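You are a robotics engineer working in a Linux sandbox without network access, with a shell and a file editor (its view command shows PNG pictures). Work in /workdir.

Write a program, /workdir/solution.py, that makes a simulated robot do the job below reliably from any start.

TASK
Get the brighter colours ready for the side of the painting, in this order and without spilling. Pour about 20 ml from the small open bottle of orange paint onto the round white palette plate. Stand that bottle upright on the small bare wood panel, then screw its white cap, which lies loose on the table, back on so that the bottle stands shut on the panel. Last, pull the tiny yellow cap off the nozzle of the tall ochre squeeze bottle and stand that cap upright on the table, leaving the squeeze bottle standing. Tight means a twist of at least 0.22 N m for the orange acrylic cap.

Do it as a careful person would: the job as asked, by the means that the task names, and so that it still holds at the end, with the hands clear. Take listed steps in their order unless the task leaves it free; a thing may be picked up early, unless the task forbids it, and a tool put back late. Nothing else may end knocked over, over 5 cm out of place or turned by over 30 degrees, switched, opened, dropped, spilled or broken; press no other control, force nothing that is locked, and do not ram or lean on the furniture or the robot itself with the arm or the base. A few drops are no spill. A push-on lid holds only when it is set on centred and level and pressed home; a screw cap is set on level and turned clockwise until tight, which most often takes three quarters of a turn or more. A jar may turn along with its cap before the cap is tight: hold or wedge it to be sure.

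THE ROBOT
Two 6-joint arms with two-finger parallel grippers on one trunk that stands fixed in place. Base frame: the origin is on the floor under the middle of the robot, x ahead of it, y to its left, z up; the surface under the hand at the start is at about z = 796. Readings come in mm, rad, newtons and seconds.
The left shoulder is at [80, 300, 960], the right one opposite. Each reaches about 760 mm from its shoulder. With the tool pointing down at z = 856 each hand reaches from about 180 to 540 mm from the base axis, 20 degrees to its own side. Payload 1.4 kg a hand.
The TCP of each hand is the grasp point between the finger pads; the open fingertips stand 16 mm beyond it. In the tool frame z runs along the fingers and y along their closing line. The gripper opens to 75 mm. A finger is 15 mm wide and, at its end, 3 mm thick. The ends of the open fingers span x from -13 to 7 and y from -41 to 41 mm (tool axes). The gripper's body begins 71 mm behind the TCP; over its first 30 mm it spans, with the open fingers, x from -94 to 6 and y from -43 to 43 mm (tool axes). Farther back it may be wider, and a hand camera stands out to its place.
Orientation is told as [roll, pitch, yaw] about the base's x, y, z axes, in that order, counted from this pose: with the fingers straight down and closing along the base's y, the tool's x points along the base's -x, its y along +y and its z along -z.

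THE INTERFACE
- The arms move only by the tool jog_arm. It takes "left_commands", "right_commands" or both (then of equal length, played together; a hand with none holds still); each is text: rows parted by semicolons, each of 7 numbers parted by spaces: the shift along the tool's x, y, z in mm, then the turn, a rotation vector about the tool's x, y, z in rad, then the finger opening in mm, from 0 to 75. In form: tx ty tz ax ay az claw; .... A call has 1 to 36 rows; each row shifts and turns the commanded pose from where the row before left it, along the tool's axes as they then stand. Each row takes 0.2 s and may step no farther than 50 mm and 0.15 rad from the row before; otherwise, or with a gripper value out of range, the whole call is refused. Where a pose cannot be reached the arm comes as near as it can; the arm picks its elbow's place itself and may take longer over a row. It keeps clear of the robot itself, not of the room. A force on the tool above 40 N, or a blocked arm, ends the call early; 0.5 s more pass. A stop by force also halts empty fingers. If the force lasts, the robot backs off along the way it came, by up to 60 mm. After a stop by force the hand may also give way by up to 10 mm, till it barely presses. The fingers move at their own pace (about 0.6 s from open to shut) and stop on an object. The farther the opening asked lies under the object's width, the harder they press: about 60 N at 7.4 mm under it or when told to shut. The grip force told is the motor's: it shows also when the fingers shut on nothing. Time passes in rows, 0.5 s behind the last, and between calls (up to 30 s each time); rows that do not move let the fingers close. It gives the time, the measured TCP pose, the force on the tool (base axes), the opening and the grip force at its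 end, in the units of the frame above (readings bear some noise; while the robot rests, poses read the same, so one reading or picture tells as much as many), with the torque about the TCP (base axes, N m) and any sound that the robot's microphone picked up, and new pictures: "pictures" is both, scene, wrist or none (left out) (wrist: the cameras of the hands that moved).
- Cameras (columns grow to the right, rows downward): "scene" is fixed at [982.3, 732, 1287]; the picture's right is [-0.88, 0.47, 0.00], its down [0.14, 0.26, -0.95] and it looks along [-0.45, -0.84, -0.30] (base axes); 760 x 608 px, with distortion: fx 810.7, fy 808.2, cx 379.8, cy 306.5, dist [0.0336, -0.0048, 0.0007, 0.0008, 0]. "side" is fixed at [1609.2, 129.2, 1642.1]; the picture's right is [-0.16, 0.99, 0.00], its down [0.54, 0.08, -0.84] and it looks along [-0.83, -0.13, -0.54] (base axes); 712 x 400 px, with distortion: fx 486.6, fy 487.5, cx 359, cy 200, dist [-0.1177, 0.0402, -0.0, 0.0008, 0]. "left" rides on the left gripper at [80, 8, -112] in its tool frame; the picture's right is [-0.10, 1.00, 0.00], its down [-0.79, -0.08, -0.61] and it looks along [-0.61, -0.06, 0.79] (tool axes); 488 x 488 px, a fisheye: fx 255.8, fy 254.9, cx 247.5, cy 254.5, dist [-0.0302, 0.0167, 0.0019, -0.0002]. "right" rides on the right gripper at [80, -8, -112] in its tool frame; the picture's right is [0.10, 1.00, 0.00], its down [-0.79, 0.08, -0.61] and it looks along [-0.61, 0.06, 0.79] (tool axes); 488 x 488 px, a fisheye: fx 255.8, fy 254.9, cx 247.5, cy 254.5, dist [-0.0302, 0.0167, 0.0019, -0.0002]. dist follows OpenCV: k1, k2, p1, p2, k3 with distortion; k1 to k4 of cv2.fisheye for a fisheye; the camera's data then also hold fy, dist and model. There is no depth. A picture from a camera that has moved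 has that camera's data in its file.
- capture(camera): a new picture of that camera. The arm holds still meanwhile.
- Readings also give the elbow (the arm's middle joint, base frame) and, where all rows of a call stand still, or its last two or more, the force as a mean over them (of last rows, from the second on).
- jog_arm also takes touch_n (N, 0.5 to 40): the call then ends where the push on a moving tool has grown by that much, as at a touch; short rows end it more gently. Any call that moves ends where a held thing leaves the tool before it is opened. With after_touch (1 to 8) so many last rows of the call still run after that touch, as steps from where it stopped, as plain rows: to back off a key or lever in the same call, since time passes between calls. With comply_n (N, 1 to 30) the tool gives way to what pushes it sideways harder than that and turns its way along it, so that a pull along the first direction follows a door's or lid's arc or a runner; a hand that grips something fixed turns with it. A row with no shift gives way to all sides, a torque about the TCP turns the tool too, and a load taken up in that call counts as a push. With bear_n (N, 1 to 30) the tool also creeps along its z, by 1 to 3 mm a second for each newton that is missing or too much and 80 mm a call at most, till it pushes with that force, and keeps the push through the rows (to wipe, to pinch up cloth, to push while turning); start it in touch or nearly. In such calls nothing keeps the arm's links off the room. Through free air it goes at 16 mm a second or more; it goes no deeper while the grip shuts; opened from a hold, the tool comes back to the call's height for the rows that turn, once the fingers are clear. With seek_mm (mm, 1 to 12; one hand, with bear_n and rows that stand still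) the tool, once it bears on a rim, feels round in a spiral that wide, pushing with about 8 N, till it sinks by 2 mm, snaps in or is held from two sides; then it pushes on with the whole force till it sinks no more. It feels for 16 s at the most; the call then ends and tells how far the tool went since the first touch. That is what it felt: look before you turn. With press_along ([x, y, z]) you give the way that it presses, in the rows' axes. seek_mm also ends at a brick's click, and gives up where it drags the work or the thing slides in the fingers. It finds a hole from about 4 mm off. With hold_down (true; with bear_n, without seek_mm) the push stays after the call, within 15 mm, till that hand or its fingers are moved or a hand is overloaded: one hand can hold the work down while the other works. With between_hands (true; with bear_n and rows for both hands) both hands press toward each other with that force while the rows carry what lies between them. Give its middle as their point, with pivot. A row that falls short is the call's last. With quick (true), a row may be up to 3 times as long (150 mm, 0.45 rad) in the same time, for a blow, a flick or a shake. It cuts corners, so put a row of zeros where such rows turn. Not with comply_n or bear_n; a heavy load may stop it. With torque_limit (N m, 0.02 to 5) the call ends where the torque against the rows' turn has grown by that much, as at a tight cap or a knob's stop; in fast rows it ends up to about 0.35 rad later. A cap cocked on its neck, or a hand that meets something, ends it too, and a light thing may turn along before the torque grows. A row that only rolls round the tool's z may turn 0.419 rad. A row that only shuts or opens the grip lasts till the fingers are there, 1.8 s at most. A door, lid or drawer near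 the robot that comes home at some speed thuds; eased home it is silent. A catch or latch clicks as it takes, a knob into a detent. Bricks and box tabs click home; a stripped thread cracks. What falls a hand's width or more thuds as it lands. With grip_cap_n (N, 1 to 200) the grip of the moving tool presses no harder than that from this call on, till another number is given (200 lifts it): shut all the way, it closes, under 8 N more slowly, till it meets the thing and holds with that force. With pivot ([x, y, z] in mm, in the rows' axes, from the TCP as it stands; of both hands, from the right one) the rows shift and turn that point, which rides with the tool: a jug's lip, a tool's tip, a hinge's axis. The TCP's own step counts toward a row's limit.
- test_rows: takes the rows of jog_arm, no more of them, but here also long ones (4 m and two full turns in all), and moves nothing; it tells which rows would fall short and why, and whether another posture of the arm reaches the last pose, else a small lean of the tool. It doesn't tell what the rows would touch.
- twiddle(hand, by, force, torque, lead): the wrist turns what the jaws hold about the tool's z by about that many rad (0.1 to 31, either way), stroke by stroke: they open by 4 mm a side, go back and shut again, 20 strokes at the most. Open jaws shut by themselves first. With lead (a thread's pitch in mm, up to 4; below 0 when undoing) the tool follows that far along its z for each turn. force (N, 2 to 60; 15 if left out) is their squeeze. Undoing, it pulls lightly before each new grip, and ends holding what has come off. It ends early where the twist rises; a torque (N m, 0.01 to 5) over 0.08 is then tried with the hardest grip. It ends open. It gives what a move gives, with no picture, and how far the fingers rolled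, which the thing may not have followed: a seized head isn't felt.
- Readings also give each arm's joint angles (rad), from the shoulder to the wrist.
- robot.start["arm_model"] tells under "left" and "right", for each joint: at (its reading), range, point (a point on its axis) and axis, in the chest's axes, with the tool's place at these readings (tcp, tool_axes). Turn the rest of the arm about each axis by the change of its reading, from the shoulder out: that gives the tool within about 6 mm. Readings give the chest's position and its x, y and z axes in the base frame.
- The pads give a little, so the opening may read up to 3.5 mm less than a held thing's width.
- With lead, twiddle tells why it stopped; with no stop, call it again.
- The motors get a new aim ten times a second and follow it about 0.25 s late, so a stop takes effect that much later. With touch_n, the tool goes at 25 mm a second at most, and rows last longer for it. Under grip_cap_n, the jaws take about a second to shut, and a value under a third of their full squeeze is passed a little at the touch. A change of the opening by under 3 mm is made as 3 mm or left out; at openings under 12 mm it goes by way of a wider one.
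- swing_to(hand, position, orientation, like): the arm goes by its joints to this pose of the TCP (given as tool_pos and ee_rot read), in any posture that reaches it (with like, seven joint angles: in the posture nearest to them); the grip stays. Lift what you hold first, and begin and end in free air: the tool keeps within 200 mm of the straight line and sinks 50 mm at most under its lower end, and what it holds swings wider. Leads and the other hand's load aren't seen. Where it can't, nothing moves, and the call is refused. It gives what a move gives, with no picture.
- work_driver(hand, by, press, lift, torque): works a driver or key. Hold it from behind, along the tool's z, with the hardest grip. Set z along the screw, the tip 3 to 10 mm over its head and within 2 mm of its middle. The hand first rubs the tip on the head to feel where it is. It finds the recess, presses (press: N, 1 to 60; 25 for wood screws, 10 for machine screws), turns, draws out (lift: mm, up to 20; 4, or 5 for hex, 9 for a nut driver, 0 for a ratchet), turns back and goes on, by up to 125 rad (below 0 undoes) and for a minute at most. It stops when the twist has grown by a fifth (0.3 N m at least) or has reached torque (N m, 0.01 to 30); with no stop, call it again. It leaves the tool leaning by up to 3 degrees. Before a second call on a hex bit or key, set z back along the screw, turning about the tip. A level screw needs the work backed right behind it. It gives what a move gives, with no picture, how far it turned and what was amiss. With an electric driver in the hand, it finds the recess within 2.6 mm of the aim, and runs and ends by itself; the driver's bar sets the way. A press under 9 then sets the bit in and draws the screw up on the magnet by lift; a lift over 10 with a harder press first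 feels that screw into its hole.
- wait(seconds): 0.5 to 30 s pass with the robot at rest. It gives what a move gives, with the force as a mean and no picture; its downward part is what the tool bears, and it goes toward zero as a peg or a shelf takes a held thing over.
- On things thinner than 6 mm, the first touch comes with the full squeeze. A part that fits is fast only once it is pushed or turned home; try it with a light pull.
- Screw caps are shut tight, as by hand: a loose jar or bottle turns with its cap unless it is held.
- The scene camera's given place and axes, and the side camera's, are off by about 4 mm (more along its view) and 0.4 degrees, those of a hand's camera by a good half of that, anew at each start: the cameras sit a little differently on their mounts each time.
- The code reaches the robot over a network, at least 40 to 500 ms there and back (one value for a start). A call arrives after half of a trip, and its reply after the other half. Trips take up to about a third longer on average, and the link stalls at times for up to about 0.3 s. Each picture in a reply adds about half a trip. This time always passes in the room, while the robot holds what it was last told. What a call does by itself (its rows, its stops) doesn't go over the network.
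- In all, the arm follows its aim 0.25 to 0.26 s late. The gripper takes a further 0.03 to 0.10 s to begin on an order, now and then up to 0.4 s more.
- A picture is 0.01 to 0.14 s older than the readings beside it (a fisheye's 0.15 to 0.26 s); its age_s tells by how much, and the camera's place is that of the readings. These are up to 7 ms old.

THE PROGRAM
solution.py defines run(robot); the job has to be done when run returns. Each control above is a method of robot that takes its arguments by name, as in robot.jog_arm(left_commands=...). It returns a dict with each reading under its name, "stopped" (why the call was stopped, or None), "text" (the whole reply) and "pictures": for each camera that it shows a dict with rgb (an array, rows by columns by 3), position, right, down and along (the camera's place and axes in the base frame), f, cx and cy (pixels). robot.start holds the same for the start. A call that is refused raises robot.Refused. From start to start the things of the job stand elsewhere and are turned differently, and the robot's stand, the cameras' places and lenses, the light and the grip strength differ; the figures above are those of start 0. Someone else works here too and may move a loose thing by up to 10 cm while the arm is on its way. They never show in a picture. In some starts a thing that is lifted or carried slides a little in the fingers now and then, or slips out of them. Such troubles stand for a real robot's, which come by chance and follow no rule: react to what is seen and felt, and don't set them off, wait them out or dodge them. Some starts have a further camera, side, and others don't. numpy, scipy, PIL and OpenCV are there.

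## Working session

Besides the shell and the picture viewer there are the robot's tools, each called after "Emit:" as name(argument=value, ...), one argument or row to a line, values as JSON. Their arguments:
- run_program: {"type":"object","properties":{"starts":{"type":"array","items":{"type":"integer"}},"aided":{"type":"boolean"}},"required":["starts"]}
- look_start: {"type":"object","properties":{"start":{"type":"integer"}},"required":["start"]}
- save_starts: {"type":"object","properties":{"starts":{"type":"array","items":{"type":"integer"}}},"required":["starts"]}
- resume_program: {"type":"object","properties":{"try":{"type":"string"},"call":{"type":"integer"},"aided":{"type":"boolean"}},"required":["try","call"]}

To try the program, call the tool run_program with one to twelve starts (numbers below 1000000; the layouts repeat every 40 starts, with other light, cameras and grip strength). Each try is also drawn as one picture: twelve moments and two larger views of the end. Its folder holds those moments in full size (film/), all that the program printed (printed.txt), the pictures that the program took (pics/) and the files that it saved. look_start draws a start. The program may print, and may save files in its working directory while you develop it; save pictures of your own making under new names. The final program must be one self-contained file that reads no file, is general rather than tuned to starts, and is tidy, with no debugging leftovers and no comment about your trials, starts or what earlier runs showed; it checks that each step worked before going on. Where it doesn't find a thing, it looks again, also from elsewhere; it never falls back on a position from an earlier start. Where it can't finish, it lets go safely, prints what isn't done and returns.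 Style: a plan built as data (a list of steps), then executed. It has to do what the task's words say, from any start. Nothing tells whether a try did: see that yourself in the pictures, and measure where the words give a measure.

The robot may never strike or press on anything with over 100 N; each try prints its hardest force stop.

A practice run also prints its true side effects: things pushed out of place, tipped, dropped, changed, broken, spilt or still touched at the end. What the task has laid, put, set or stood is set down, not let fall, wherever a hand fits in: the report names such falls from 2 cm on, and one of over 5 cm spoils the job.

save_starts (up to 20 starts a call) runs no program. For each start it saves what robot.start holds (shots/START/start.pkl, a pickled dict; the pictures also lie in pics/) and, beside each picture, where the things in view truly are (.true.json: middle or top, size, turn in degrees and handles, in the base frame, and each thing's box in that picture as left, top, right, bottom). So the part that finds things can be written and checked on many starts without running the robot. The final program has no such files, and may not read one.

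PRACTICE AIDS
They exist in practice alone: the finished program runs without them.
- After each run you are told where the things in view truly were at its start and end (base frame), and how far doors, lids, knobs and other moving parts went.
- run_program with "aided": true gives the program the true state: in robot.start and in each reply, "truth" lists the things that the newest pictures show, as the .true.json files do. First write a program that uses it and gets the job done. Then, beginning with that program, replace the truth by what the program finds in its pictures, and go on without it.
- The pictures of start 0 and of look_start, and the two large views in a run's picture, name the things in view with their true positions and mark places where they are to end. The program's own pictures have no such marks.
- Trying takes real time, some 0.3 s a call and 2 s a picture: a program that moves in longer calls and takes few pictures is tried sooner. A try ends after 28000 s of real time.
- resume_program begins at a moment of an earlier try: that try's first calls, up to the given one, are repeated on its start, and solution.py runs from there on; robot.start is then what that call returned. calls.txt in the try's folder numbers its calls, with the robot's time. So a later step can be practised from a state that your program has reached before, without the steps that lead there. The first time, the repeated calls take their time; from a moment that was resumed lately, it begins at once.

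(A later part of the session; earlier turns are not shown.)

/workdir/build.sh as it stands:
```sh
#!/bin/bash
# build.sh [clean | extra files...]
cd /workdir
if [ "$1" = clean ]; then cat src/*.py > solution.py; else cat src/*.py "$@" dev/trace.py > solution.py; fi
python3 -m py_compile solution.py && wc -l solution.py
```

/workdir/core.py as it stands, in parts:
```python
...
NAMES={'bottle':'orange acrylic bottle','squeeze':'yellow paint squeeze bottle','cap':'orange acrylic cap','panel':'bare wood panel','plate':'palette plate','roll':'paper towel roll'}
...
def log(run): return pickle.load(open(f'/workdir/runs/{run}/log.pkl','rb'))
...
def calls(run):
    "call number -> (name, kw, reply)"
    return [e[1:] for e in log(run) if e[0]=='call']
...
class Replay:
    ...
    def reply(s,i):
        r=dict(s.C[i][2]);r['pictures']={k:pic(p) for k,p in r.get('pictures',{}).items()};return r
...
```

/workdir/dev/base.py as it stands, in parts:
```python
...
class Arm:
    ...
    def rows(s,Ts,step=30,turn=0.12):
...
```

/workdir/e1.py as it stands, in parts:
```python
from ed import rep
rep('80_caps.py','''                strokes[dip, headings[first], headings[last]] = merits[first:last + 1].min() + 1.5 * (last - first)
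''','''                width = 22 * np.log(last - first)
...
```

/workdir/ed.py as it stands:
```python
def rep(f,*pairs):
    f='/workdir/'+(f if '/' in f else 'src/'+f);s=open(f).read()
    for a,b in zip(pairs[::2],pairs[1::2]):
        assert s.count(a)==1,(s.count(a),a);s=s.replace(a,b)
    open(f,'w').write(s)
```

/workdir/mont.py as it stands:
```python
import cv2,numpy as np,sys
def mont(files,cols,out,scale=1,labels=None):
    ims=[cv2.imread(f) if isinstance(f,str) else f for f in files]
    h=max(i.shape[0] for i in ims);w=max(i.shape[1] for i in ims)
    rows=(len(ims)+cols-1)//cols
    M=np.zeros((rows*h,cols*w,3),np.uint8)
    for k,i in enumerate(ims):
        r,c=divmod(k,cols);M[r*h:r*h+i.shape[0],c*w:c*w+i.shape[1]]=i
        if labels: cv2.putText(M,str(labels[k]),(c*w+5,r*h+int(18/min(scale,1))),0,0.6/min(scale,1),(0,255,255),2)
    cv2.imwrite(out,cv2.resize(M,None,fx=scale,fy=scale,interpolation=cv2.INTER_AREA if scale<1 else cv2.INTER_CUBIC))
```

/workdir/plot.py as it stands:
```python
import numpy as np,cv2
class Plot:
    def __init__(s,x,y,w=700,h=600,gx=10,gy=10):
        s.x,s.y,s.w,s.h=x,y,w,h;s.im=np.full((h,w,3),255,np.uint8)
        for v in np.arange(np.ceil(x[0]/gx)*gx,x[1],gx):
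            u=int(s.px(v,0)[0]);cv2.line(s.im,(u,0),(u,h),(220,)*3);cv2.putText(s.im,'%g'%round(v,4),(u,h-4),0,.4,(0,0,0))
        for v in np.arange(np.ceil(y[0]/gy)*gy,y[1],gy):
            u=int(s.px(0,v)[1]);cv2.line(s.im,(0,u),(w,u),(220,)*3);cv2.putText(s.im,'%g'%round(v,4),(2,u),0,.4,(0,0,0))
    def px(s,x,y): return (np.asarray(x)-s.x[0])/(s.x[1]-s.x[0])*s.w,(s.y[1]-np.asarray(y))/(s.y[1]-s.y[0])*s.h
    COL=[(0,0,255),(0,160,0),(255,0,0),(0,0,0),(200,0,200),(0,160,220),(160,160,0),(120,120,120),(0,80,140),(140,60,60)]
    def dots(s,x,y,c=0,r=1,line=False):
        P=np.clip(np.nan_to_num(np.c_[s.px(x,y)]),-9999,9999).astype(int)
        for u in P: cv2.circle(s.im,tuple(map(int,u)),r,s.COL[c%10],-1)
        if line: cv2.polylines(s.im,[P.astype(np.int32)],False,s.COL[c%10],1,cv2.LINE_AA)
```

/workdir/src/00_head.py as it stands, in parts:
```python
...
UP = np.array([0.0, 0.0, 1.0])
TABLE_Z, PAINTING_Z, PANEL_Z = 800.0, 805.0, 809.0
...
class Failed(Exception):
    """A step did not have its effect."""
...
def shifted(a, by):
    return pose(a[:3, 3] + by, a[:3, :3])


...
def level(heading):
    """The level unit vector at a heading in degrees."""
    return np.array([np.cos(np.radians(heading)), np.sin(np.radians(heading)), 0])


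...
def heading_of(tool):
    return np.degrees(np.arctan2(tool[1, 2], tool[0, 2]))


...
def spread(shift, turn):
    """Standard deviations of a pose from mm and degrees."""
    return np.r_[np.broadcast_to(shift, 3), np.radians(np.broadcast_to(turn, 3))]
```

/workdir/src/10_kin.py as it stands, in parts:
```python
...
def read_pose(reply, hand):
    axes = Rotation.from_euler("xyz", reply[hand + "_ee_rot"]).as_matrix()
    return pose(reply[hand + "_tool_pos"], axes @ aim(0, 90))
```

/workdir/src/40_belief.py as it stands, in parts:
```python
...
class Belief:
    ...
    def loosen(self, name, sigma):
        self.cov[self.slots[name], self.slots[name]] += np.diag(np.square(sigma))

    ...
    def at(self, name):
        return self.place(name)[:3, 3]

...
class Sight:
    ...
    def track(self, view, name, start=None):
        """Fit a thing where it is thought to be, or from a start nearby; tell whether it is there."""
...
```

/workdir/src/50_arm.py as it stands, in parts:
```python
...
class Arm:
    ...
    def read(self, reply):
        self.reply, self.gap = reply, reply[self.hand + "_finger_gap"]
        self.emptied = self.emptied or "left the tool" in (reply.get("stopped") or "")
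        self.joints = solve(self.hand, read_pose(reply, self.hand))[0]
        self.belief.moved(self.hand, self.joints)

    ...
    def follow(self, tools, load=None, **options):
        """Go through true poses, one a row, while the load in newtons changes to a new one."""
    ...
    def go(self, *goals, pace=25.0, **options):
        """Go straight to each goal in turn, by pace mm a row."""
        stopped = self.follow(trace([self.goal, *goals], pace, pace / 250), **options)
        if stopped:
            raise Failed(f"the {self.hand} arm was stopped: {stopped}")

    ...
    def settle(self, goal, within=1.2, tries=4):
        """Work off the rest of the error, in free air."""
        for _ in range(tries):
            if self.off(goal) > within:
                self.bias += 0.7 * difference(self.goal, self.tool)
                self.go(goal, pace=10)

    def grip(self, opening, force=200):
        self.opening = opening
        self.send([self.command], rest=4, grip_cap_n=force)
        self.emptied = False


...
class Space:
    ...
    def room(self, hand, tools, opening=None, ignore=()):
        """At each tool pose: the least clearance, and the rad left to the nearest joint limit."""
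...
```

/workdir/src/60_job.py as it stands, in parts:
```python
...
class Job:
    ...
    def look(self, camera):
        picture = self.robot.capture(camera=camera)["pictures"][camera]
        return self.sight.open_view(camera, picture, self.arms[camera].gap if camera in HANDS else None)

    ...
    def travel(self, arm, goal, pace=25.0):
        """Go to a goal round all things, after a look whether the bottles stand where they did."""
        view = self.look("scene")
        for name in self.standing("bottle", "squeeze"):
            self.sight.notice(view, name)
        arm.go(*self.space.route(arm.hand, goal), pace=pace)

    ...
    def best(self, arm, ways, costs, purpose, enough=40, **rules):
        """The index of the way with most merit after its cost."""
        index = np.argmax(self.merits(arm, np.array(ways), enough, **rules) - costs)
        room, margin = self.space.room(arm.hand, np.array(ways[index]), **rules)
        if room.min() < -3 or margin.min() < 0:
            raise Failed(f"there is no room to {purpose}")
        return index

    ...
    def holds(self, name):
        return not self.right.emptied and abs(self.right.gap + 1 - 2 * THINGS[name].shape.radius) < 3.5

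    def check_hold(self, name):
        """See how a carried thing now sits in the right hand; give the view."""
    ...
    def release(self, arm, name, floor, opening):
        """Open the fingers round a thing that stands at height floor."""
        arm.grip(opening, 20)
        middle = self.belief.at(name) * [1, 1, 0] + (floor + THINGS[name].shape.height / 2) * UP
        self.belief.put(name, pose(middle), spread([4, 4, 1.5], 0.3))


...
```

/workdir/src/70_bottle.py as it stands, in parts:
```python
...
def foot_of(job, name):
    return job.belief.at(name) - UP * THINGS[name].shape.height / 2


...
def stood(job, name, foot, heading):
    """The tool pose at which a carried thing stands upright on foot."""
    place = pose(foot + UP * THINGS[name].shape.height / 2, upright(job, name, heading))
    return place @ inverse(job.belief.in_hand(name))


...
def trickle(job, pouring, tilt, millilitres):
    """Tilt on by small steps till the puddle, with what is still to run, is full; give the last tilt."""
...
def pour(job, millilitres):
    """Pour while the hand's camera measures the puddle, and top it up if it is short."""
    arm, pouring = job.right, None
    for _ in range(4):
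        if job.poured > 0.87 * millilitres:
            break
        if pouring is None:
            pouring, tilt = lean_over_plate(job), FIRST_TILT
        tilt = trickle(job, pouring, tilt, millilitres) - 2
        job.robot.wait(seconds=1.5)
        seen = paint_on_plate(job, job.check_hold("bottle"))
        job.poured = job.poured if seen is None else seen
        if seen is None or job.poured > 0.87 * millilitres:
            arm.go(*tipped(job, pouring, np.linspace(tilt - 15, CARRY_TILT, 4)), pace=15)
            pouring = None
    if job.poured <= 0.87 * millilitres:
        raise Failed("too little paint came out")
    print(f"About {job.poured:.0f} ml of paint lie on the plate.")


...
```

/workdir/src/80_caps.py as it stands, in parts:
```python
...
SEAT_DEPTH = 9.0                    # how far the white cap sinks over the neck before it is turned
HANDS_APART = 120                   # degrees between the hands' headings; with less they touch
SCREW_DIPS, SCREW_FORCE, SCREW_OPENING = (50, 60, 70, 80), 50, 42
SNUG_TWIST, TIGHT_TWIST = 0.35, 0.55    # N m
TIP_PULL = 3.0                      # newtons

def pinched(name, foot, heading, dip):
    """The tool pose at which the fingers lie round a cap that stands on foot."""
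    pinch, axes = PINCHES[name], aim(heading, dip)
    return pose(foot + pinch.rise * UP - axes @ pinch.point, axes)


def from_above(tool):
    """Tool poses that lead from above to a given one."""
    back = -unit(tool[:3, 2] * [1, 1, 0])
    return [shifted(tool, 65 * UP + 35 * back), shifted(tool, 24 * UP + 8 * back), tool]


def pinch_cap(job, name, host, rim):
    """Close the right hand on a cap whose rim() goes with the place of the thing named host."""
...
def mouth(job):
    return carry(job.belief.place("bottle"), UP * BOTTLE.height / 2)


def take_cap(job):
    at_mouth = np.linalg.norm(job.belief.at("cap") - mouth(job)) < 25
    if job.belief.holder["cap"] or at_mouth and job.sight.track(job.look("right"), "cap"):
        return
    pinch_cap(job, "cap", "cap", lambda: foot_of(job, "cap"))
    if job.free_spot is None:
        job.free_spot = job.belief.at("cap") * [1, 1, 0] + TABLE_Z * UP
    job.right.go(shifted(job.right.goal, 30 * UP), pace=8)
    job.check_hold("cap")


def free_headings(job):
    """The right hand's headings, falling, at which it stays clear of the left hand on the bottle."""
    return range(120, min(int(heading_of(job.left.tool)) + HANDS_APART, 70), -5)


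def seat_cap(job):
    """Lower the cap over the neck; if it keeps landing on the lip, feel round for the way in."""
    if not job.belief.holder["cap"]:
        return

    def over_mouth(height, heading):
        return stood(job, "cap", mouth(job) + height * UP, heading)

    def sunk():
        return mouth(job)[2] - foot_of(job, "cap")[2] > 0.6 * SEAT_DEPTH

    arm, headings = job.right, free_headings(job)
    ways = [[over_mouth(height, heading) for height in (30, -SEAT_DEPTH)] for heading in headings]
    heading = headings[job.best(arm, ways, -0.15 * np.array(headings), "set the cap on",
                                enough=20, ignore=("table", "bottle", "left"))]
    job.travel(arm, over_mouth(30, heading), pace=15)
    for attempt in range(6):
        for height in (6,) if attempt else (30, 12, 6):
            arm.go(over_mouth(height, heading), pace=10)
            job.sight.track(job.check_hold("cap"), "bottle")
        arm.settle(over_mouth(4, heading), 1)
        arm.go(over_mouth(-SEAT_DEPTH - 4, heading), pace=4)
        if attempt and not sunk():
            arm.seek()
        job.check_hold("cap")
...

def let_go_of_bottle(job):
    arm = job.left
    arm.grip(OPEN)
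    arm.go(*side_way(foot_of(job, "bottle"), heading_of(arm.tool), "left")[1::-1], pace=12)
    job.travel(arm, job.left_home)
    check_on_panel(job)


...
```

```bash
cd /workdir && python3 - <<'E'
from ed import rep
s=open('src/80_caps.py').read()
i=s.index('def take_cap(job)');k=s.index('def let_go_of_bottle')
s=s[:i]+'''def take_cap(job):
    if job.belief.holder["cap"]:
        return
    if np.linalg.norm(job.belief.at("cap") - mouth(job)) < 35:
        job.belief.loosen("cap", spread(6, 3))
        if job.sight.track(job.look("right"), "cap"):
            return
    pinch_cap(job, "cap", "cap", lambda: foot_of(job, "cap"))
    if job.free_spot is None:
        job.free_spot = job.belief.at("cap") * [1, 1, 0] + TABLE_Z * UP
    job.right.go(shifted(job.right.goal, 30 * UP), pace=8)
    job.check_hold("cap")


def free_headings(job):
    """The right hand's headings, falling, at which it stays clear of the left hand on the bottle."""
    return range(120, min(int(heading_of(job.left.tool)) + HANDS_APART, 70), -5)


def seat_cap(job):
    """Lower the cap over the neck; if it lands on the lip, try a little farther back or ahead."""
    if not job.belief.holder["cap"]:
        return

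    def over_mouth(height, heading, ahead=0):
        return stood(job, "cap", mouth(job) + height * UP + ahead * level(heading), heading)

    def sunk():
        return mouth(job)[2] - foot_of(job, "cap")[2] > 0.6 * SEAT_DEPTH

    arm, headings = job.right, free_headings(job)
    ways = [[over_mouth(height, heading) for height in (30, -SEAT_DEPTH)] for heading in headings]
    heading = headings[job.best(arm, ways, -0.15 * np.array(headings), "set the cap on",
                                enough=20, ignore=("table", "bottle", "left"))]
    job.travel(arm, over_mouth(30, heading), pace=15)
    for height in (30, 15, 6):
        arm.go(over_mouth(height, heading), pace=10)
        job.sight.track(job.check_hold("cap"), "bottle")
        job.look("left")
    for ahead in SEAT_TRIES:
        arm.go(over_mouth(8, heading), over_mouth(5, heading, ahead), pace=5)
        arm.settle(over_mouth(5, heading, ahead), 1)
        arm.go(over_mouth(-SEAT_DEPTH - 4, heading, ahead), pace=4)
        job.check_hold("cap")
        if sunk():
            return
    arm.go(over_mouth(30, heading), pace=10)
    raise Failed("the cap did not sink over the neck")


def choose_stroke(job):
    """The tool's dip, and the first and last heading of a wide clockwise stroke that has room."""
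    headings, strokes = free_headings(job), {}
    for dip in SCREW_DIPS:
        ways = np.array([from_above(pinched("cap", mouth(job) - SEAT_DEPTH * UP, heading, dip))[1:]
                         for heading in headings])
        merits = job.merits(job.right, ways, enough=20, opening=SCREW_OPENING,
                            ignore=("table", "bottle", "cap", "left"))
        for first in range(len(headings)):
            for last in range(first + 5, min(first + 15, len(headings))):
                width = 22 * np.log(last - first)
                strokes[dip, headings[first], headings[last]] = merits[first:last + 1].min() + width
    return max(strokes, key=strokes.get)


def screw_cap(job):
    """Turn the cap by strokes of the whole arm round its axis, and at the end by small steps.

    It is tight once it stands the twist from a new grip without turning along.
    """
    arm, belief = job.right, job.belief
    dip, first, last = choose_stroke(job)
    snug, idle = False, []

    def round_cap(headings, push=0):
        return [pinched("cap", foot_of(job, "cap") - push * UP, heading, dip) for heading in headings]

    def twist():
        return arm.reply["right_wrist_torque"][2] - np.median(idle[:3] or [0])

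    job.release(arm, "cap", foot_of(job, "cap")[2], SCREW_OPENING)
    arm.go(*round_cap([heading_of(arm.tool)]), pace=10)
    problem = "the cap did not get tight"
    for _ in range(int(900 / (first - last))):
        arm.go(*round_cap(np.linspace(heading_of(arm.tool), first, 10)))
        job.sight.track(job.look("right"), "cap")
        arm.settle(round_cap([first])[0], 2.5)
        arm.grip(0, SCREW_FORCE)
        if not job.holds("cap"):
            problem = "the fingers missed the cap"
            break
        if snug:
            for heading in range(first - 2, last - 1, -2):
                arm.go(*round_cap([heading], 3))
                if twist() > TIGHT_TWIST:
                    break
            snug = twist() > SNUG_TWIST
            if twist() > TIGHT_TWIST and first - heading <= GIVE:
                print(f"The white cap is tight: it stood a twist of {twist():.2f} N m.")
                problem = None
                break
        else:
            snug = arm.follow(round_cap(np.linspace(first, last, (first - last) // 2), 6), torque_limit=SNUG_TWIST)
            idle += [] if snug else [arm.reply["right_wrist_torque"][2]]
        arm.grip(SCREW_OPENING)
        belief.loosen("cap", spread(1, 0.2))
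    arm.grip(SCREW_OPENING)
    arm.go(*from_above(arm.goal)[1::-1], pace=12)
    if problem:
        raise Failed(problem)


'''+s[k:]
open('src/80_caps.py','w').write(s)
rep('80_caps.py','(50, 60, 70, 80)','(50, 60)','''HANDS_APART = 120''','''SEAT_TRIES = (0, -1.5, 1.5, -3, 3, 0, -4.5, 4.5, -2, 2)   # mm along the camera's view, where it errs most
HANDS_APART = 120''','''TIP_PULL = 3.0''','''GIVE = 16                           # degrees by which the two arms yield to that twist, at most
TIP_PULL = 3.0''')
rep('60_job.py','room.min() < -3 or','room.min() < -12 or')
rep('70_bottle.py','tilt = trickle(job, pouring, tilt, millilitres) - 2','tilt = trickle(job, pouring, tilt, millilitres + 0.7) - 2')
E
for r in 116 142 118 110; do awk '/^== screw/,/^== let go/' runs/022_start$r/trace.txt | grep '^ #' | tail -12 | head -10| sed -E 's/tcp.*gap/gap/' | cut -c1-170; echo; done; python3 t33.py
```

```text
 #182 r t 307.6 gap 42.4 F [2.5, 0.3, 1.5] M [-0.04, 0.06, 0.05] {'grip_cap_n': 200} 
 #183 r t 310.4 gap 42.4 F [-6.8, 0.0, -2.1] M [-0.04, 0.02, -0.05]   off [ 1.7 -0.9 -0.3  0.1  0.1 -0. ]
 #185 r t 312.1 gap 42.4 F [-4.6, 0.5, -1.0] M [-0.06, -0.01, -0.01]   off [ 0.2 -0.1 -0.7 -0.  -0.  -0. ]
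 #186 r t 314.4 gap 28.4 F [3.4, 0.3, 2.6] M [-0.19, 0.07, 0.03] {'grip_cap_n': 50} 
 #187 r t 318.0 gap 28.4 F [4.0, -0.6, 2.9] M [0.02, 0.17, 0.35] {'torque_limit': 0.35} 
 #188 r t 319.8 gap 42.4 F [1.9, -0.4, 1.3] M [0.01, 0.0, 0.06] {'grip_cap_n': 200} 
 #189 r t 322.8 gap 42.4 F [3.7, 1.1, 1.6] M [-0.14, 0.05, 0.02]   off [ 1.5 -0.8 -1.8 -0.1 -0.   0.2]
 #191 r t 324.5 gap 42.4 F [3.2, 0.9, 1.7] M [-0.06, 0.0, 0.0]   off [ 0.4 -0.2 -1.1 -0.2  0.2  0. ]
 #192 r t 326.7 gap 28.6 F [5.9, 0.0, 0.6] M [-0.03, 0.06, -0.01] {'grip_cap_n': 50} 
 #193 r t 329.6 gap 28.5 F [4.4, -2.0, 1.8] M [-0.03, -0.04, 0.81] {'torque_limit': 0.35} 

 #142 r t 269.3 gap 28.2 F [-4.9, 0.6, -0.5] M [-0.12, -0.05, -0.03] {'grip_cap_n': 50} 
 #143 r t 273.7 gap 28.2 F [4.6, -0.9, 2.5] M [-0.09, 0.18, 0.1] {'torque_limit': 0.35} 
 #144 r t 276.5 gap 42.2 F [-0.5, 0.3, -0.2] M [0.01, 0.0, 0.0] {'grip_cap_n': 200} 
 #145 r t 279.4 gap 42.2 F [-8.3, 1.9, -1.9] M [-0.02, -0.01, -0.03]   off [ 1.7 -0.3  1.9  0.6 -0.6  0.3]
 #147 r t 281.7 gap 28.6 F [-4.2, 2.0, -0.2] M [-0.02, -0.06, 0.0] {'grip_cap_n': 50} 
 #148 r t 289.3 gap 28.6 F [4.2, -1.1, 3.2] M [0.1, 0.38, 0.13] {'torque_limit': 0.35} 
 #149 r t 291.2 gap 42.5 F [1.3, -1.4, 1.6] M [0.11, 0.03, 0.03] {'grip_cap_n': 200} 
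 #150 r t 294.1 gap 42.5 F [-6.2, 0.4, -1.2] M [-0.03, -0.02, -0.02]   off [ 2.2 -0.1  1.3  0.8 -0.5  0.2]
 #152 r t 296.5 gap 28.2 F [-3.3, 1.0, 0.5] M [-0.02, -0.06, 0.02] {'grip_cap_n': 50} 
 #153 r t 300.9 gap 28.2 F [3.0, -3.4, 4.1] M [0.07, 0.27, 1.17] {'torque_limit': 0.35} 

 #252 r t 477.4 gap 28.5 F [-4.6, 0.2, -3.2] M [0.19, 0.09, -0.15] {'torque_limit': 0.35} stopped in row 4 (right hand): the torque grew by the amount asked; the commande
 #253 r t 479.4 gap 42.5 F [0.1, -0.4, -0.6] M [-0.02, 0.0, -0.02] {'grip_cap_n': 200} 
 #254 r t 482.4 gap 42.5 F [-7.3, 0.4, -2.0] M [0.01, -0.03, -0.05]   off [-0.5 -0.9 -0.9 -0.  -0.2  0.4]
 #256 r t 484.1 gap 42.5 F [-5.6, 0.1, -2.4] M [-0.01, -0.1, 0.02]   off [ 2.3 -0.3  3.5  0.1 -0.2 -0.1]
 #257 r t 485.5 gap 42.5 F [-4.2, -0.2, -1.6] M [0.04, -0.04, 0.01]   off [-0.4 -0.4 -2.8  0.1  0.4 -0. ]
 #258 r t 486.9 gap 42.5 F [-0.8, 0.2, 0.6] M [-0.06, 0.02, 0.03]   off [-0.8  0.3 -2.6  0.1  0.4  0.1]
 #259 r t 488.4 gap 42.5 F [1.1, -0.4, 1.7] M [-0.05, 0.03, 0.0]   off [ 0.1 -0.3  0.5 -0.  -0.3  0. ]
 #260 r t 490.4 gap 28.5 F [-0.4, 0.4, 1.0] M [-0.1, 0.06, -0.01] {'grip_cap_n': 50} 
 #261 r t 491.8 gap 28.5 F [4.9, -1.9, 3.0] M [-0.14, 0.2, 0.39]   off [ 0.9 -0.8 -2.7 -0.1  0.4 -1.1]
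 #262 r t 493.2 gap 28.5 F [5.3, -2.2, 3.4] M [0.02, 0.13, 0.64]   off [ 1.8 -1.3 -2.7 -0.2  0.7 -2. ]

 #165 r t 302.5 gap 28.5 F [-3.2, 0.8, 0.3] M [-0.06, -0.13, -0.03] {'grip_cap_n': 50} 
 #166 r t 307.7 gap 28.5 F [3.4, -0.7, 4.6] M [-0.09, 0.27, 0.11] {'torque_limit': 0.35} 
 #167 r t 309.6 gap 41.3 F [0.2, -1.2, -0.8] M [0.03, 0.02, 0.07] {'grip_cap_n': 200} 
 #168 r t 312.4 gap 41.3 F [-8.6, 0.9, -2.1] M [-0.06, -0.02, 0.03]   off [ 0.2  1.   0.4  0.2 -0.1 -0.1]
 #170 r t 314.7 gap 28.5 F [-0.1, 0.7, 1.4] M [-0.1, 0.03, -0.01] {'grip_cap_n': 50} 
 #171 r t 319.9 gap 28.5 F [-1.9, -2.6, 1.9] M [-0.08, 0.12, 0.47] {'torque_limit': 0.35} 
 #172 r t 321.7 gap 42.5 F [0.5, -2.3, 1.4] M [0.05, 0.09, 0.09] {'grip_cap_n': 200} 
 #173 r t 324.5 gap 42.5 F [-5.2, 0.5, -2.1] M [-0.08, 0.01, -0.04]   off [ 0.3  1.2  0.4  0.3  0.1 -0.3]
 #175 r t 326.8 gap 28.5 F [-3.3, 0.5, 0.3] M [-0.1, -0.05, -0.02] {'grip_cap_n': 50} 
 #176 r t 332.0 gap 28.5 F [1.9, -2.5, 4.1] M [-0.05, 0.15, 1.17] {'torque_limit': 0.35} 

 0 spot [ 417. -190.] off 12 left -80 (room 43 m 0.87) | dip 60 100..45 room 63 m 0.24 elbow 1.47 | seat 80 room 76 m 0.42
 5 spot [ 491. -226.] off 24 left -85 (room 52 m 0.62) | dip 50 80..40 room 81 m 0.36 elbow 1.30 | seat 70 room 88 m 0.41
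 9 spot [ 527. -181.] off 24 left -85 (room 68 m 0.61) | dip 50 75..40 room 69 m 0.47 elbow 1.16 | seat 65 room 77 m 0.50
13 spot [ 471. -227.] off 0 left -90 (room 52 m 0.64) | dip 60 90..35 room 22 m 0.21 elbow 1.23 | seat 70 room 54 m 0.44
24 spot [ 550. -194.] off 24 left -85 (room 44 m 0.30) | dip 60 65..40 room 6 m 0.35 elbow 0.90 | seat 50 room 20 m 0.66
36 spot [ 553. -159.] off 24 left -80 (room 70 m 0.63) | dip 50 70..45 room 49 m 0.52 elbow 1.04 | seat 55 room 82 m 0.62
38 spot [ 510. -196.] off 24 left -85 (room 60 m 0.66) | dip 50 80..40 room 49 m 0.38 elbow 1.19 | seat 70 room 73 m 0.43
22 spot [ 499. -224.] off 24 left -80 (room 50 m 0.67) | dip 50 80..45 room 71 m 0.35 elbow 1.24 | seat 70 room 95 m 0.40
```

```bash
cd /workdir && python3 - <<'E'
from core import *
for run,n in (('022_start142',153),('022_start110',176),('022_start110',171),('022_start116',193),('022_start118',252)):
    C=calls(run);k,kw,r=C[n];rows=np.array([[float(x) for x in row.split()] for row in kw['right_commands'].split(';')])
    print(run,n,len(rows),'first rows',rows[:3,:6].round(3).tolist(),'last',rows[-2,:6].round(3))
    tx=r['text'];print('   ',[l for l in tx.split('\n') if not l.startswith(('left_','right_','time','chest'))])
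    def yaw(r,nm):
        return [t.get('yaw') for t in r.get('truth',[]) if t['name']==nm]
    print('   cap yaw',yaw(C[n-1][2],NAMES['cap']),yaw(r,NAMES['cap']),'bottle',yaw(C[n-1][2],NAMES['bottle']),yaw(r,NAMES['bottle']),'tool',heading_of(read_pose(C[n-1][2],'right')).round(1),heading_of(read_pose(r,'right')).round(1),'left',heading_of(read_pose(C[n-1][2],'left')).round(1),heading_of(read_pose(r,'left')).round(1),r['left_wrist_torque'])
E
grep -h "#153 \|#176 \|#171 " runs/022_start142/trace.txt runs/022_start110/trace.txt | grep torque_limit| cut -c1-150
```

```text
022_start142 153 18 first rows [[6.897, 2.14, 7.088, -0.008, -0.003, 0.002], [-3.992, 0.158, -5.413, 0.038, 0.005, 0.026], [-0.517, 0.466, 0.495, 0.023, 0.001, 0.028]] last [0.04 0.18 0.   0.02 0.   0.03]
    ["right joints allow a turn about the tool's z of: [2.793, -1.396]"]
   cap yaw [109.0] [79.0] bottle [115.0] [112.0] tool 80.0 48.1 left -82.8 -85.2 [-0.14, -0.07, -0.97]
022_start110 176 23 first rows [[6.172, 2.236, 7.98, -0.007, -0.002, 0.004], [-4.474, -0.152, -5.888, 0.038, 0.002, 0.027], [-0.266, 0.18, 0.081, 0.024, 0.002, 0.028]] last [-0.18  0.19 -0.13  0.02 -0.    0.03]
    ["right joints allow a turn about the tool's z of: [2.618, -1.571]"]
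   cap yaw [87.0] [77.0] bottle [-46.0] [-49.0] tool 81.5 41.2 left -86.4 -88.5 [-0.01, 0.01, -0.98]
022_start110 171 23 first rows [[6.419, 0.996, 8.036, -0.011, -0.001, 0.001], [-4.457, -0.149, -5.952, 0.038, 0.002, 0.027], [-0.183, 0.166, 0.031, 0.024, 0.002, 0.029]] last [-0.16  0.2  -0.15  0.02 -0.    0.03]
    ["right joints allow a turn about the tool's z of: [2.618, -1.571]"]
   cap yaw [129.0] [86.0] bottle [-46.0] [-46.0] tool 81.4 38.8 left -86.2 -86.5 [0.0, 0.07, -0.31]
022_start116 193 11 first rows [[3.395, 0.139, 4.263, 0.0, 0.001, -0.002], [-0.071, 0.718, 0.892, 0.026, 0.005, 0.03], [-0.623, 0.965, 0.858, 0.023, -0.0, 0.028]] last [ 0.05  0.16  0.18  0.03 -0.    0.03]
    ["right joints allow a turn about the tool's z of: [2.618, -1.396]"]
   cap yaw [82.0] [69.0] bottle [-154.0] [-156.0] tool 72.3 55.7 left -77.4 -78.7 [-0.02, 0.06, -0.65]
022_start118 252 18 first rows [[4.674, 1.1, 3.541, 0.005, 0.002, 0.0], [-2.426, 0.39, -2.822, 0.032, 0.002, 0.03], [0.041, 0.18, -0.041, 0.024, -0.0, 0.03]] last [ 0.04  0.15 -0.05  0.02 -0.    0.03]
    ["right joints allow a turn about the tool's z of: [3.316, -0.873]", 'stopped in row 4 (right hand): the torque grew by the amount asked; the commanded pose is now the measured one']
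   cap yaw [68.0] [67.0] bottle [-68.0] [-69.0] tool 75.7 73.0 left -85.0 -85.9 [-0.11, -0.09, 0.11]
 #153 r t 300.9 tcp [ 495.9 -223.9  948.6] cmd-q [-0.2 -0.1  1.2 -2.9 -1.   4.3] gap 28.2 F [3.0, -3.4, 4.1] M [0.07, 0.27, 1.17] {'torque_limit': 0.3
 #171 r t 319.9 tcp [ 490.9 -214.6  950.2] cmd-q [ 0.3  0.4  0.6 -1.4 -1.6  1.9] gap 28.5 F [-1.9, -2.6, 1.9] M [-0.08, 0.12, 0.47] {'torque_limit': 0
 #176 r t 332.0 tcp [ 491.3 -209.4  950.2] cmd-q [ 0.1  0.2  0.6 -1.3 -3.4  5.5] gap 28.5 F [1.9, -2.5, 4.1] M [-0.05, 0.15, 1.17] {'torque_limit': 0.
```

```bash
cd /workdir && python3 - <<'E'
from ed import rep
rep('80_caps.py','''            snug = arm.follow(round_cap(np.linspace(first, last, (first - last) // 2), 6), torque_limit=SNUG_TWIST)
            idle += [] if snug else [arm.reply["right_wrist_torque"][2]]
''','''            arm.go(*round_cap([first - 2], 6))
            stopped = arm.follow(round_cap(range(first - 4, last - 1, -2), 6), torque_limit=SNUG_TWIST)
            snug = stopped or twist() > SNUG_TWIST
            idle += [] if snug else [arm.reply["right_wrist_torque"][2]]
''')
E
sed -i 's/if s\[:4\]==.seat.: s+=.*/if s[:4]=="seat": s+=" taps%d"%(p.count("fuse")and sum(1 for l in sends if " off " in l and float(l.split("off [")[1].split()[2])<-6))/' sm.py; ./build.sh
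```

```text
1862 solution.py
```

Emit:
run_program(
  starts=[104,105,110,113,118,147],
  aided=true,
)

```text
start 104: the program ran to its end; ended at 375 s after 220 calls; force stops 0; side effects: none; picture: runs/023_start104/film.png
truly, at the start (base frame, mm): orange acrylic bottle middle [730.0, -95.0, 871.0], turned 59.0 degrees; palette plate middle [598.0, -500.0, 816.0], turned -180.0 degrees; bare wood panel middle [550.0, -218.0, 804.0], turned 13.0 degrees; yellow paint squeeze bottle middle [488.0, -355.0, 903.0], turned 180.0 degrees; orange acrylic cap middle [440.0, -200.0, 808.0], turned -180.0 degrees; paper towel roll middle [387.0, -391.0, 939.0], turned 180.0 degrees; roll's loose sheet middle [352.0, -389.0, 940.0], its own corners [[393.0, -432.0, 801.0], [362.0, -336.0, 800.0], [369.0, -326.0, 1076.0], [404.0, -426.0, 1078.0]], 7% lying open; nozzle cap middle [488.0, -355.0, 1005.0], turned 180.0 degrees; black flat brush middle [349.0, -522.0, 902.0], turned -3.0 degrees; wide wash brush middle [345.0, -545.0, 901.0], turned -10.0 degrees; water pail middle [402.0, -550.0, 856.0], turned 180.0 degrees
truly, at the end (base frame, mm): orange acrylic bottle middle [558.0, -193.0, 875.0], turned -7.0 degrees; palette plate middle [598.0, -500.0, 816.0], turned -180.0 degrees; bare wood panel middle [550.0, -218.0, 804.0], turned 13.0 degrees; yellow paint squeeze bottle middle [488.0, -355.0, 903.0], turned 180.0 degrees; orange acrylic cap middle [558.0, -193.0, 937.0], turned -55.0 degrees; nozzle cap middle [488.0, -355.0, 1005.0], turned 180.0 degrees; paper towel roll middle [387.0, -391.0, 939.0], turned 180.0 degrees; roll's loose sheet middle [352.0, -389.0, 940.0], its own corners [[393.0, -432.0, 801.0], [362.0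, -336.0, 800.0], [369.0, -326.0, 1076.0], [404.0, -426.0, 1078.0]], 7% lying open; black flat brush middle [349.0, -522.0, 902.0], turned -3.0 degrees
truly, parts that move: teal spray bottle trigger turns from 0 (shut) to 18 (open) degrees: -0 at the start, -0 to -0 on the way, -0 at the end
About 19 ml of paint lie on the plate.
The white cap is tight: it stood a twist of 0.57 N m.
  (call 206) Could not pull the yellow cap off: there is no room to reach the tip.
  (call 208) Could not pull the yellow cap off: there is no room to reach the tip.
  (call 210) Could not pull the yellow cap off: there is no room to reach the tip.
  (call 212) Could not pull the yellow cap off: there is no room to reach the tip.
  (call 214) Could not pull the yellow cap off: there is no room to reach the tip.
  (call 216) Could not pull the yellow cap off: there is no room to reach the tip.
Not done: pull the yellow cap off; stand the yellow cap on the table; take the hands away.

start 105: the program ran to its end; ended at 359 s after 215 calls; force stops 0; side effects: none; picture: runs/023_start105/film.png
truly, at the start (base frame, mm): orange acrylic bottle middle [470.0, -20.0, 871.0], turned -90.0 degrees; palette plate middle [750.0, -152.0, 816.0], turned -90.0 degrees; bare wood panel middle [440.0, -185.0, 804.0], turned 0.0 degrees; yellow paint squeeze bottle middle [569.0, -155.0, 903.0], turned -72.0 degrees; orange acrylic cap middle [450.0, -310.0, 808.0], turned -90.0 degrees; green flat brush middle [402.0, 407.0, 810.0], turned 28.0 degrees; nozzle cap middle [569.0, -155.0, 1005.0], turned -72.0 degrees; taped painting middle [620.0, 208.0, 802.0], turned -92.0 degrees; paper towel roll middle [641.0, -363.0, 939.0], turned -90.0 degrees; roll's loose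 sheet middle [639.0, -398.0, 940.0], its own corners [[682.0, -357.0, 801.0], [586.0, -388.0, 800.0], [577.0, -379.0, 1076.0], [676.0, -346.0, 1078.0]], 7% lying open; black pencil middle [555.0, 538.0, 804.0], turned 4.0 degrees; red tube plug middle [496.0, 596.0, 810.0], turned 12.0 degrees; clear brush guard middle [567.0, 582.0, 806.0], turned 13.0 degrees; gesso jar lid middle [438.0, 638.0, 829.0], turned -90.0 degrees; gesso jar middle [438.0, 638.0, 816.0], turned -90.0 degrees; brown pointed brush middle [573.0, 614.0, 808.0], turned -168.0 degrees
truly, at the end (base frame, mm): orange acrylic bottle middle [434.0, -179.0, 875.0], turned -77.0 degrees; palette plate middle [750.0, -152.0, 816.0], turned -90.0 degrees; bare wood panel middle [441.0, -185.0, 804.0], turned 0.0 degrees; yellow paint squeeze bottle middle [568.0, -155.0, 903.0], turned -72.0 degrees; orange acrylic cap middle [434.0, -179.0, 937.0], turned 7.0 degrees; green flat brush middle [402.0, 407.0, 810.0], turned 28.0 degrees; nozzle cap middle [450.0, -318.0, 805.0], turned -26.0 degrees; taped painting middle [620.0, 208.0, 802.0], turned -92.0 degrees; paper towel roll middle [641.0, -363.0, 939.0], turned -90.0 degrees; roll's loose sheet middle [639.0, -398.0, 940.0], its own corners [[682.0, -357.0, 801.0], [586.0, -388.0, 800.0], [577.0, -379.0, 1076.0], [676.0, -346.0, 1078.0]], 7% lying open; black pencil middle [555.0, 538.0, 804.0], turned 4.0 degrees; red tube plug middle [496.0, 596.0, 810.0], turned 12.0 degrees; clear brush guard middle [567.0, 582.0, 806.0], turned 13.0 degrees; gesso jar lid middle [438.0, 638.0, 829.0], turned -90.0 degrees; gesso jar middle [438.0, 638.0, 816.0], turned -90.0 degrees; brown pointed brush middle [573.0, 614.0, 808.0], turned -168.0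 degrees
truly, parts that move: pail's wire loop turns from 0 (shut) to 85 (open) degrees: -0 at the start, -0 to -0 on the way, -0 at the end; teal spray bottle trigger turns from 0 (shut) to 18 (open) degrees: -0 at the start, -0 to -0 on the way, -0 at the end
About 19 ml of paint lie on the plate.
The white cap is tight: it stood a twist of 0.73 N m.
All done.

start 110: the program ran to its end; ended at 323 s after 203 calls; force stops 0; side effects: none; picture: runs/023_start110/film.png
truly, at the start (base frame, mm): orange acrylic bottle middle [418.0, -38.0, 871.0], turned 63.0 degrees; palette plate middle [800.0, -202.0, 816.0], turned -90.0 degrees; bare wood panel middle [517.0, -229.0, 804.0], turned -100.0 degrees; yellow paint squeeze bottle middle [580.0, -365.0, 903.0], turned 58.0 degrees; green flat brush middle [452.0, 357.0, 810.0], turned 28.0 degrees; orange acrylic cap middle [500.0, -360.0, 808.0], turned -90.0 degrees; nozzle cap middle [580.0, -365.0, 1005.0], turned 58.0 degrees; black pencil middle [605.0, 488.0, 804.0], turned 4.0 degrees; red tube plug middle [546.0, 546.0, 810.0], turned 12.0 degrees; gesso jar lid middle [488.0, 588.0, 829.0], turned -90.0 degrees; gesso jar middle [488.0, 588.0, 816.0], turned -90.0 degrees; taped painting middle [670.0, 158.0, 802.0], turned -92.0 degrees; paper towel roll middle [691.0, -413.0, 939.0], turned -90.0 degrees; clear brush guard middle [617.0, 532.0, 806.0], turned 13.0 degrees; roll's loose sheet middle [689.0, -448.0, 940.0], its own corners [[732.0, -407.0, 801.0], [636.0, -438.0, 800.0], [627.0, -429.0, 1076.0], [726.0, -396.0, 1078.0]], 7% lying open; brown pointed brush middle [623.0, 564.0, 808.0], turned -168.0 degrees
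truly, at the end (base frame, mm): orange acrylic bottle middle [502.0, -210.0, 875.0], turned -47.0 degrees; palette plate middle [800.0, -202.0, 816.0], turned -90.0 degrees; bare wood panel middle [517.0, -228.0, 804.0], turned -100.0 degrees; yellow paint squeeze bottle middle [580.0, -365.0, 903.0], turned 58.0 degrees; green flat brush middle [452.0, 357.0, 810.0], turned 28.0 degrees; orange acrylic cap middle [502.0, -210.0, 937.0], turned 80.0 degrees; nozzle cap middle [486.0, -362.0, 805.0], turned 82.0 degrees; black pencil middle [605.0, 488.0, 804.0], turned 4.0 degrees; red tube plug middle [546.0, 546.0, 810.0], turned 12.0 degrees; taped painting middle [670.0, 158.0, 802.0], turned -92.0 degrees; paper towel roll middle [691.0, -413.0, 939.0], turned -90.0 degrees; clear brush guard middle [617.0, 532.0, 806.0], turned 13.0 degrees; roll's loose sheet middle [689.0, -448.0, 940.0], its own corners [[732.0, -407.0, 801.0], [636.0, -438.0, 800.0], [627.0, -429.0, 1076.0], [726.0, -396.0, 1078.0]], 7% lying open; brown pointed brush middle [623.0, 564.0, 808.0], turned -168.0 degrees; clear brush tube middle [621.0, 563.0, 810.0], turned 12.0 degrees; pink eraser middle [575.0, 604.0, 806.0], turned -76.0 degrees
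truly, parts that move: pail's wire loop turns from 0 (shut) to 85 (open) degrees: -0 at the start, -0 to -0 on the way, -0 at the end
About 19 ml of paint lie on the plate.
The white cap is tight: it stood a twist of 0.67 N m.
All done.

start 113: the program ran to its end; ended at 398 s after 205 calls; force stops 0; side effects: none; picture: runs/023_start113/film.png
truly, at the start (base frame, mm): orange acrylic bottle middle [369.0, -116.0, 871.0], turned 157.0 degrees; palette plate middle [750.0, -252.0, 816.0], turned -90.0 degrees; bare wood panel middle [440.0, -285.0, 804.0], turned 0.0 degrees; yellow paint squeeze bottle middle [560.0, -289.0, 903.0], turned 65.0 degrees; green flat brush middle [402.0, 307.0, 810.0], turned 28.0 degrees; orange acrylic cap middle [450.0, -410.0, 808.0], turned -90.0 degrees; nozzle cap middle [560.0, -289.0, 1005.0], turned 65.0 degrees; black pencil middle [555.0, 438.0, 804.0], turned 4.0 degrees; red tube plug middle [496.0, 496.0, 810.0], turned 12.0 degrees; gesso jar lid middle [438.0, 538.0, 829.0], turned -90.0 degrees; gesso jar middle [438.0, 538.0, 816.0], turned -90.0 degrees; clear brush guard middle [567.0, 482.0, 806.0], turned 13.0 degrees; brown pointed brush middle [573.0, 514.0, 808.0], turned -168.0 degrees; clear brush tube middle [571.0, 513.0, 810.0], turned 12.0 degrees; pink eraser middle [525.0, 554.0, 806.0], turned -76.0 degrees; paper towel roll middle [641.0, -463.0, 939.0], turned -90.0 degrees
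truly, at the end (base frame, mm): orange acrylic bottle middle [428.0, -275.0, 875.0], turned 13.0 degrees; palette plate middle [750.0, -252.0, 816.0], turned -90.0 degrees; bare wood panel middle [440.0, -286.0, 804.0], turned 0.0 degrees; yellow paint squeeze bottle middle [559.0, -289.0, 903.0], turned 66.0 degrees; orange acrylic cap middle [428.0, -275.0, 937.0], turned -3.0 degrees; green flat brush middle [402.0, 307.0, 810.0], turned 28.0 degrees; black pencil middle [555.0, 438.0, 804.0], turned 4.0 degrees; red tube plug middle [496.0, 496.0, 810.0], turned 12.0 degrees; gesso jar lid middle [438.0, 538.0, 829.0], turned -90.0 degrees; gesso jar middle [438.0, 538.0, 816.0], turned -90.0 degrees; clear brush guard middle [567.0, 482.0, 806.0], turned 13.0 degrees; nozzle cap middle [448.0, -412.0, 805.0], turned 107.0 degrees; brown pointed brush middle [573.0, 514.0, 808.0], turned -168.0 degrees; clear brush tube middle [571.0, 513.0, 810.0], turned 12.0 degrees; pink eraser middle [525.0, 554.0, 806.0], turned -76.0 degrees; taped painting middle [620.0, 108.0, 802.0], turned -92.0 degrees
truly, parts that move: pail's wire loop turns from 0 (shut) to 85 (open) degrees: -0 at the start, -0 to -0 on the way, -0 at the end
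About 20 ml of paint lie on the plate.
The white cap is tight: it stood a twist of 0.61 N m.
All done.

start 118: the program ran to its end; ended at 324 s after 196 calls; force stops 0; side effects: none; picture: runs/023_start118/film.png
truly, at the start (base frame, mm): orange acrylic bottle middle [408.0, -9.0, 871.0], turned -17.0 degrees; palette plate middle [800.0, -202.0, 816.0], turned -90.0 degrees; bare wood panel middle [527.0, -213.0, 804.0], turned 93.0 degrees; yellow paint squeeze bottle middle [579.0, -360.0, 903.0], turned 98.0 degrees; green flat brush middle [452.0, 357.0, 810.0], turned 28.0 degrees; orange acrylic cap middle [500.0, -360.0, 808.0], turned -90.0 degrees; nozzle cap middle [579.0, -360.0, 1005.0], turned 98.0 degrees; black pencil middle [605.0, 488.0, 804.0], turned 4.0 degrees; red tube plug middle [546.0, 546.0, 810.0], turned 12.0 degrees; gesso jar lid middle [488.0, 588.0, 829.0], turned -90.0 degrees; gesso jar middle [488.0, 588.0, 816.0], turned -90.0 degrees; taped painting middle [670.0, 158.0, 802.0], turned -92.0 degrees; paper towel roll middle [691.0, -413.0, 939.0], turned -90.0 degrees; clear brush guard middle [617.0, 532.0, 806.0], turned 13.0 degrees; roll's loose sheet middle [689.0, -448.0, 940.0], its own corners [[732.0, -407.0, 801.0], [636.0, -438.0, 800.0], [627.0, -429.0, 1076.0], [726.0, -396.0, 1078.0]], 7% lying open; brown pointed brush middle [623.0, 564.0, 808.0], turned -168.0 degrees
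truly, at the end (base frame, mm): orange acrylic bottle middle [506.0, -200.0, 875.0], turned -72.0 degrees; palette plate middle [800.0, -202.0, 816.0], turned -90.0 degrees; bare wood panel middle [527.0, -213.0, 804.0], turned 93.0 degrees; yellow paint squeeze bottle middle [579.0, -360.0, 903.0], turned 98.0 degrees; green flat brush middle [452.0, 357.0, 810.0], turned 28.0 degrees; orange acrylic cap middle [506.0, -200.0, 937.0], turned 60.0 degrees; nozzle cap middle [506.0, -361.0, 805.0], turned 124.0 degrees; black pencil middle [605.0, 488.0, 804.0], turned 4.0 degrees; red tube plug middle [546.0, 546.0, 810.0], turned 12.0 degrees; taped painting middle [670.0, 158.0, 802.0], turned -92.0 degrees; paper towel roll middle [691.0, -413.0, 939.0], turned -90.0 degrees; clear brush guard middle [617.0, 532.0, 806.0], turned 13.0 degrees; roll's loose sheet middle [689.0, -448.0, 940.0], its own corners [[732.0, -407.0, 801.0], [636.0, -438.0, 800.0], [627.0, -429.0, 1076.0], [726.0, -396.0, 1078.0]], 7% lying open; brown pointed brush middle [623.0, 564.0, 808.0], turned -168.0 degrees; clear brush tube middle [621.0, 563.0, 810.0], turned 12.0 degrees; pink eraser middle [575.0, 604.0, 806.0], turned -76.0 degrees
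truly, parts that move: pail's wire loop turns from 0 (shut) to 85 (open) degrees: -0 at the start, -0 to -0 on the way, -0 at the end
About 18 ml of paint lie on the plate.
The white cap is tight: it stood a twist of 0.71 N m.
All done.

start 147: the program ran to its end; ended at 388 s after 208 calls; force stops 0; side effects: none; picture: runs/023_start147/film.png
truly, at the start (base frame, mm): orange acrylic bottle middle [352.0, -65.0, 871.0], turned -72.0 degrees; palette plate middle [750.0, -202.0, 816.0], turned -90.0 degrees; bare wood panel middle [434.0, -244.0, 804.0], turned -101.0 degrees; yellow paint squeeze bottle middle [575.0, -319.0, 903.0], turned -86.0 degrees; green flat brush middle [402.0, 357.0, 810.0], turned 28.0 degrees; orange acrylic cap middle [450.0, -360.0, 808.0], turned -90.0 degrees; nozzle cap middle [575.0, -319.0, 1005.0], turned -86.0 degrees; black pencil middle [555.0, 488.0, 804.0], turned 4.0 degrees; paper towel roll middle [641.0, -413.0, 939.0], turned -90.0 degrees; taped painting middle [620.0, 158.0, 802.0], turned -92.0 degrees; red tube plug middle [496.0, 546.0, 810.0], turned 12.0 degrees; roll's loose sheet middle [639.0, -448.0, 940.0], its own corners [[682.0, -407.0, 801.0], [586.0, -438.0, 800.0], [577.0, -429.0, 1076.0], [676.0, -396.0, 1078.0]], 7% lying open; gesso jar lid middle [438.0, 588.0, 829.0], turned -90.0 degrees; clear brush guard middle [567.0, 532.0, 806.0], turned 13.0 degrees; gesso jar middle [438.0, 588.0, 816.0], turned -90.0 degrees; brown pointed brush middle [573.0, 564.0, 808.0], turned -168.0 degrees
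truly, at the end (base frame, mm): orange acrylic bottle middle [439.0, -249.0, 875.0], turned 143.0 degrees; palette plate middle [750.0, -202.0, 816.0], turned -90.0 degrees; bare wood panel middle [435.0, -244.0, 804.0], turned -101.0 degrees; yellow paint squeeze bottle middle [575.0, -319.0, 903.0], turned -86.0 degrees; orange acrylic cap middle [439.0, -249.0, 937.0], turned 15.0 degrees; green flat brush middle [402.0, 357.0, 810.0], turned 28.0 degrees; black pencil middle [555.0, 488.0, 804.0], turned 4.0 degrees; nozzle cap middle [451.0, -362.0, 805.0], turned 6.0 degrees; taped painting middle [620.0, 158.0, 802.0], turned -92.0 degrees; paper towel roll middle [641.0, -413.0, 939.0], turned -90.0 degrees; red tube plug middle [496.0, 546.0, 810.0], turned 12.0 degrees; roll's loose sheet middle [639.0, -448.0, 940.0], its own corners [[682.0, -407.0, 801.0], [586.0, -438.0, 800.0], [577.0, -429.0, 1076.0], [676.0, -396.0, 1078.0]], 7% lying open; gesso jar lid middle [438.0, 588.0, 829.0], turned -90.0 degrees; clear brush guard middle [567.0, 532.0, 806.0], turned 13.0 degrees; gesso jar middle [438.0, 588.0, 816.0], turned -90.0 degrees; brown pointed brush middle [573.0, 564.0, 808.0], turned -168.0 degrees
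truly, parts that move: pail's wire loop turns from 0 (shut) to 85 (open) degrees: -0 at the start, -0 to -0 on the way, -0 at the end
About 21 ml of paint lie on the plate.
The white cap is tight: it stood a twist of 0.70 N m.
All done.
```

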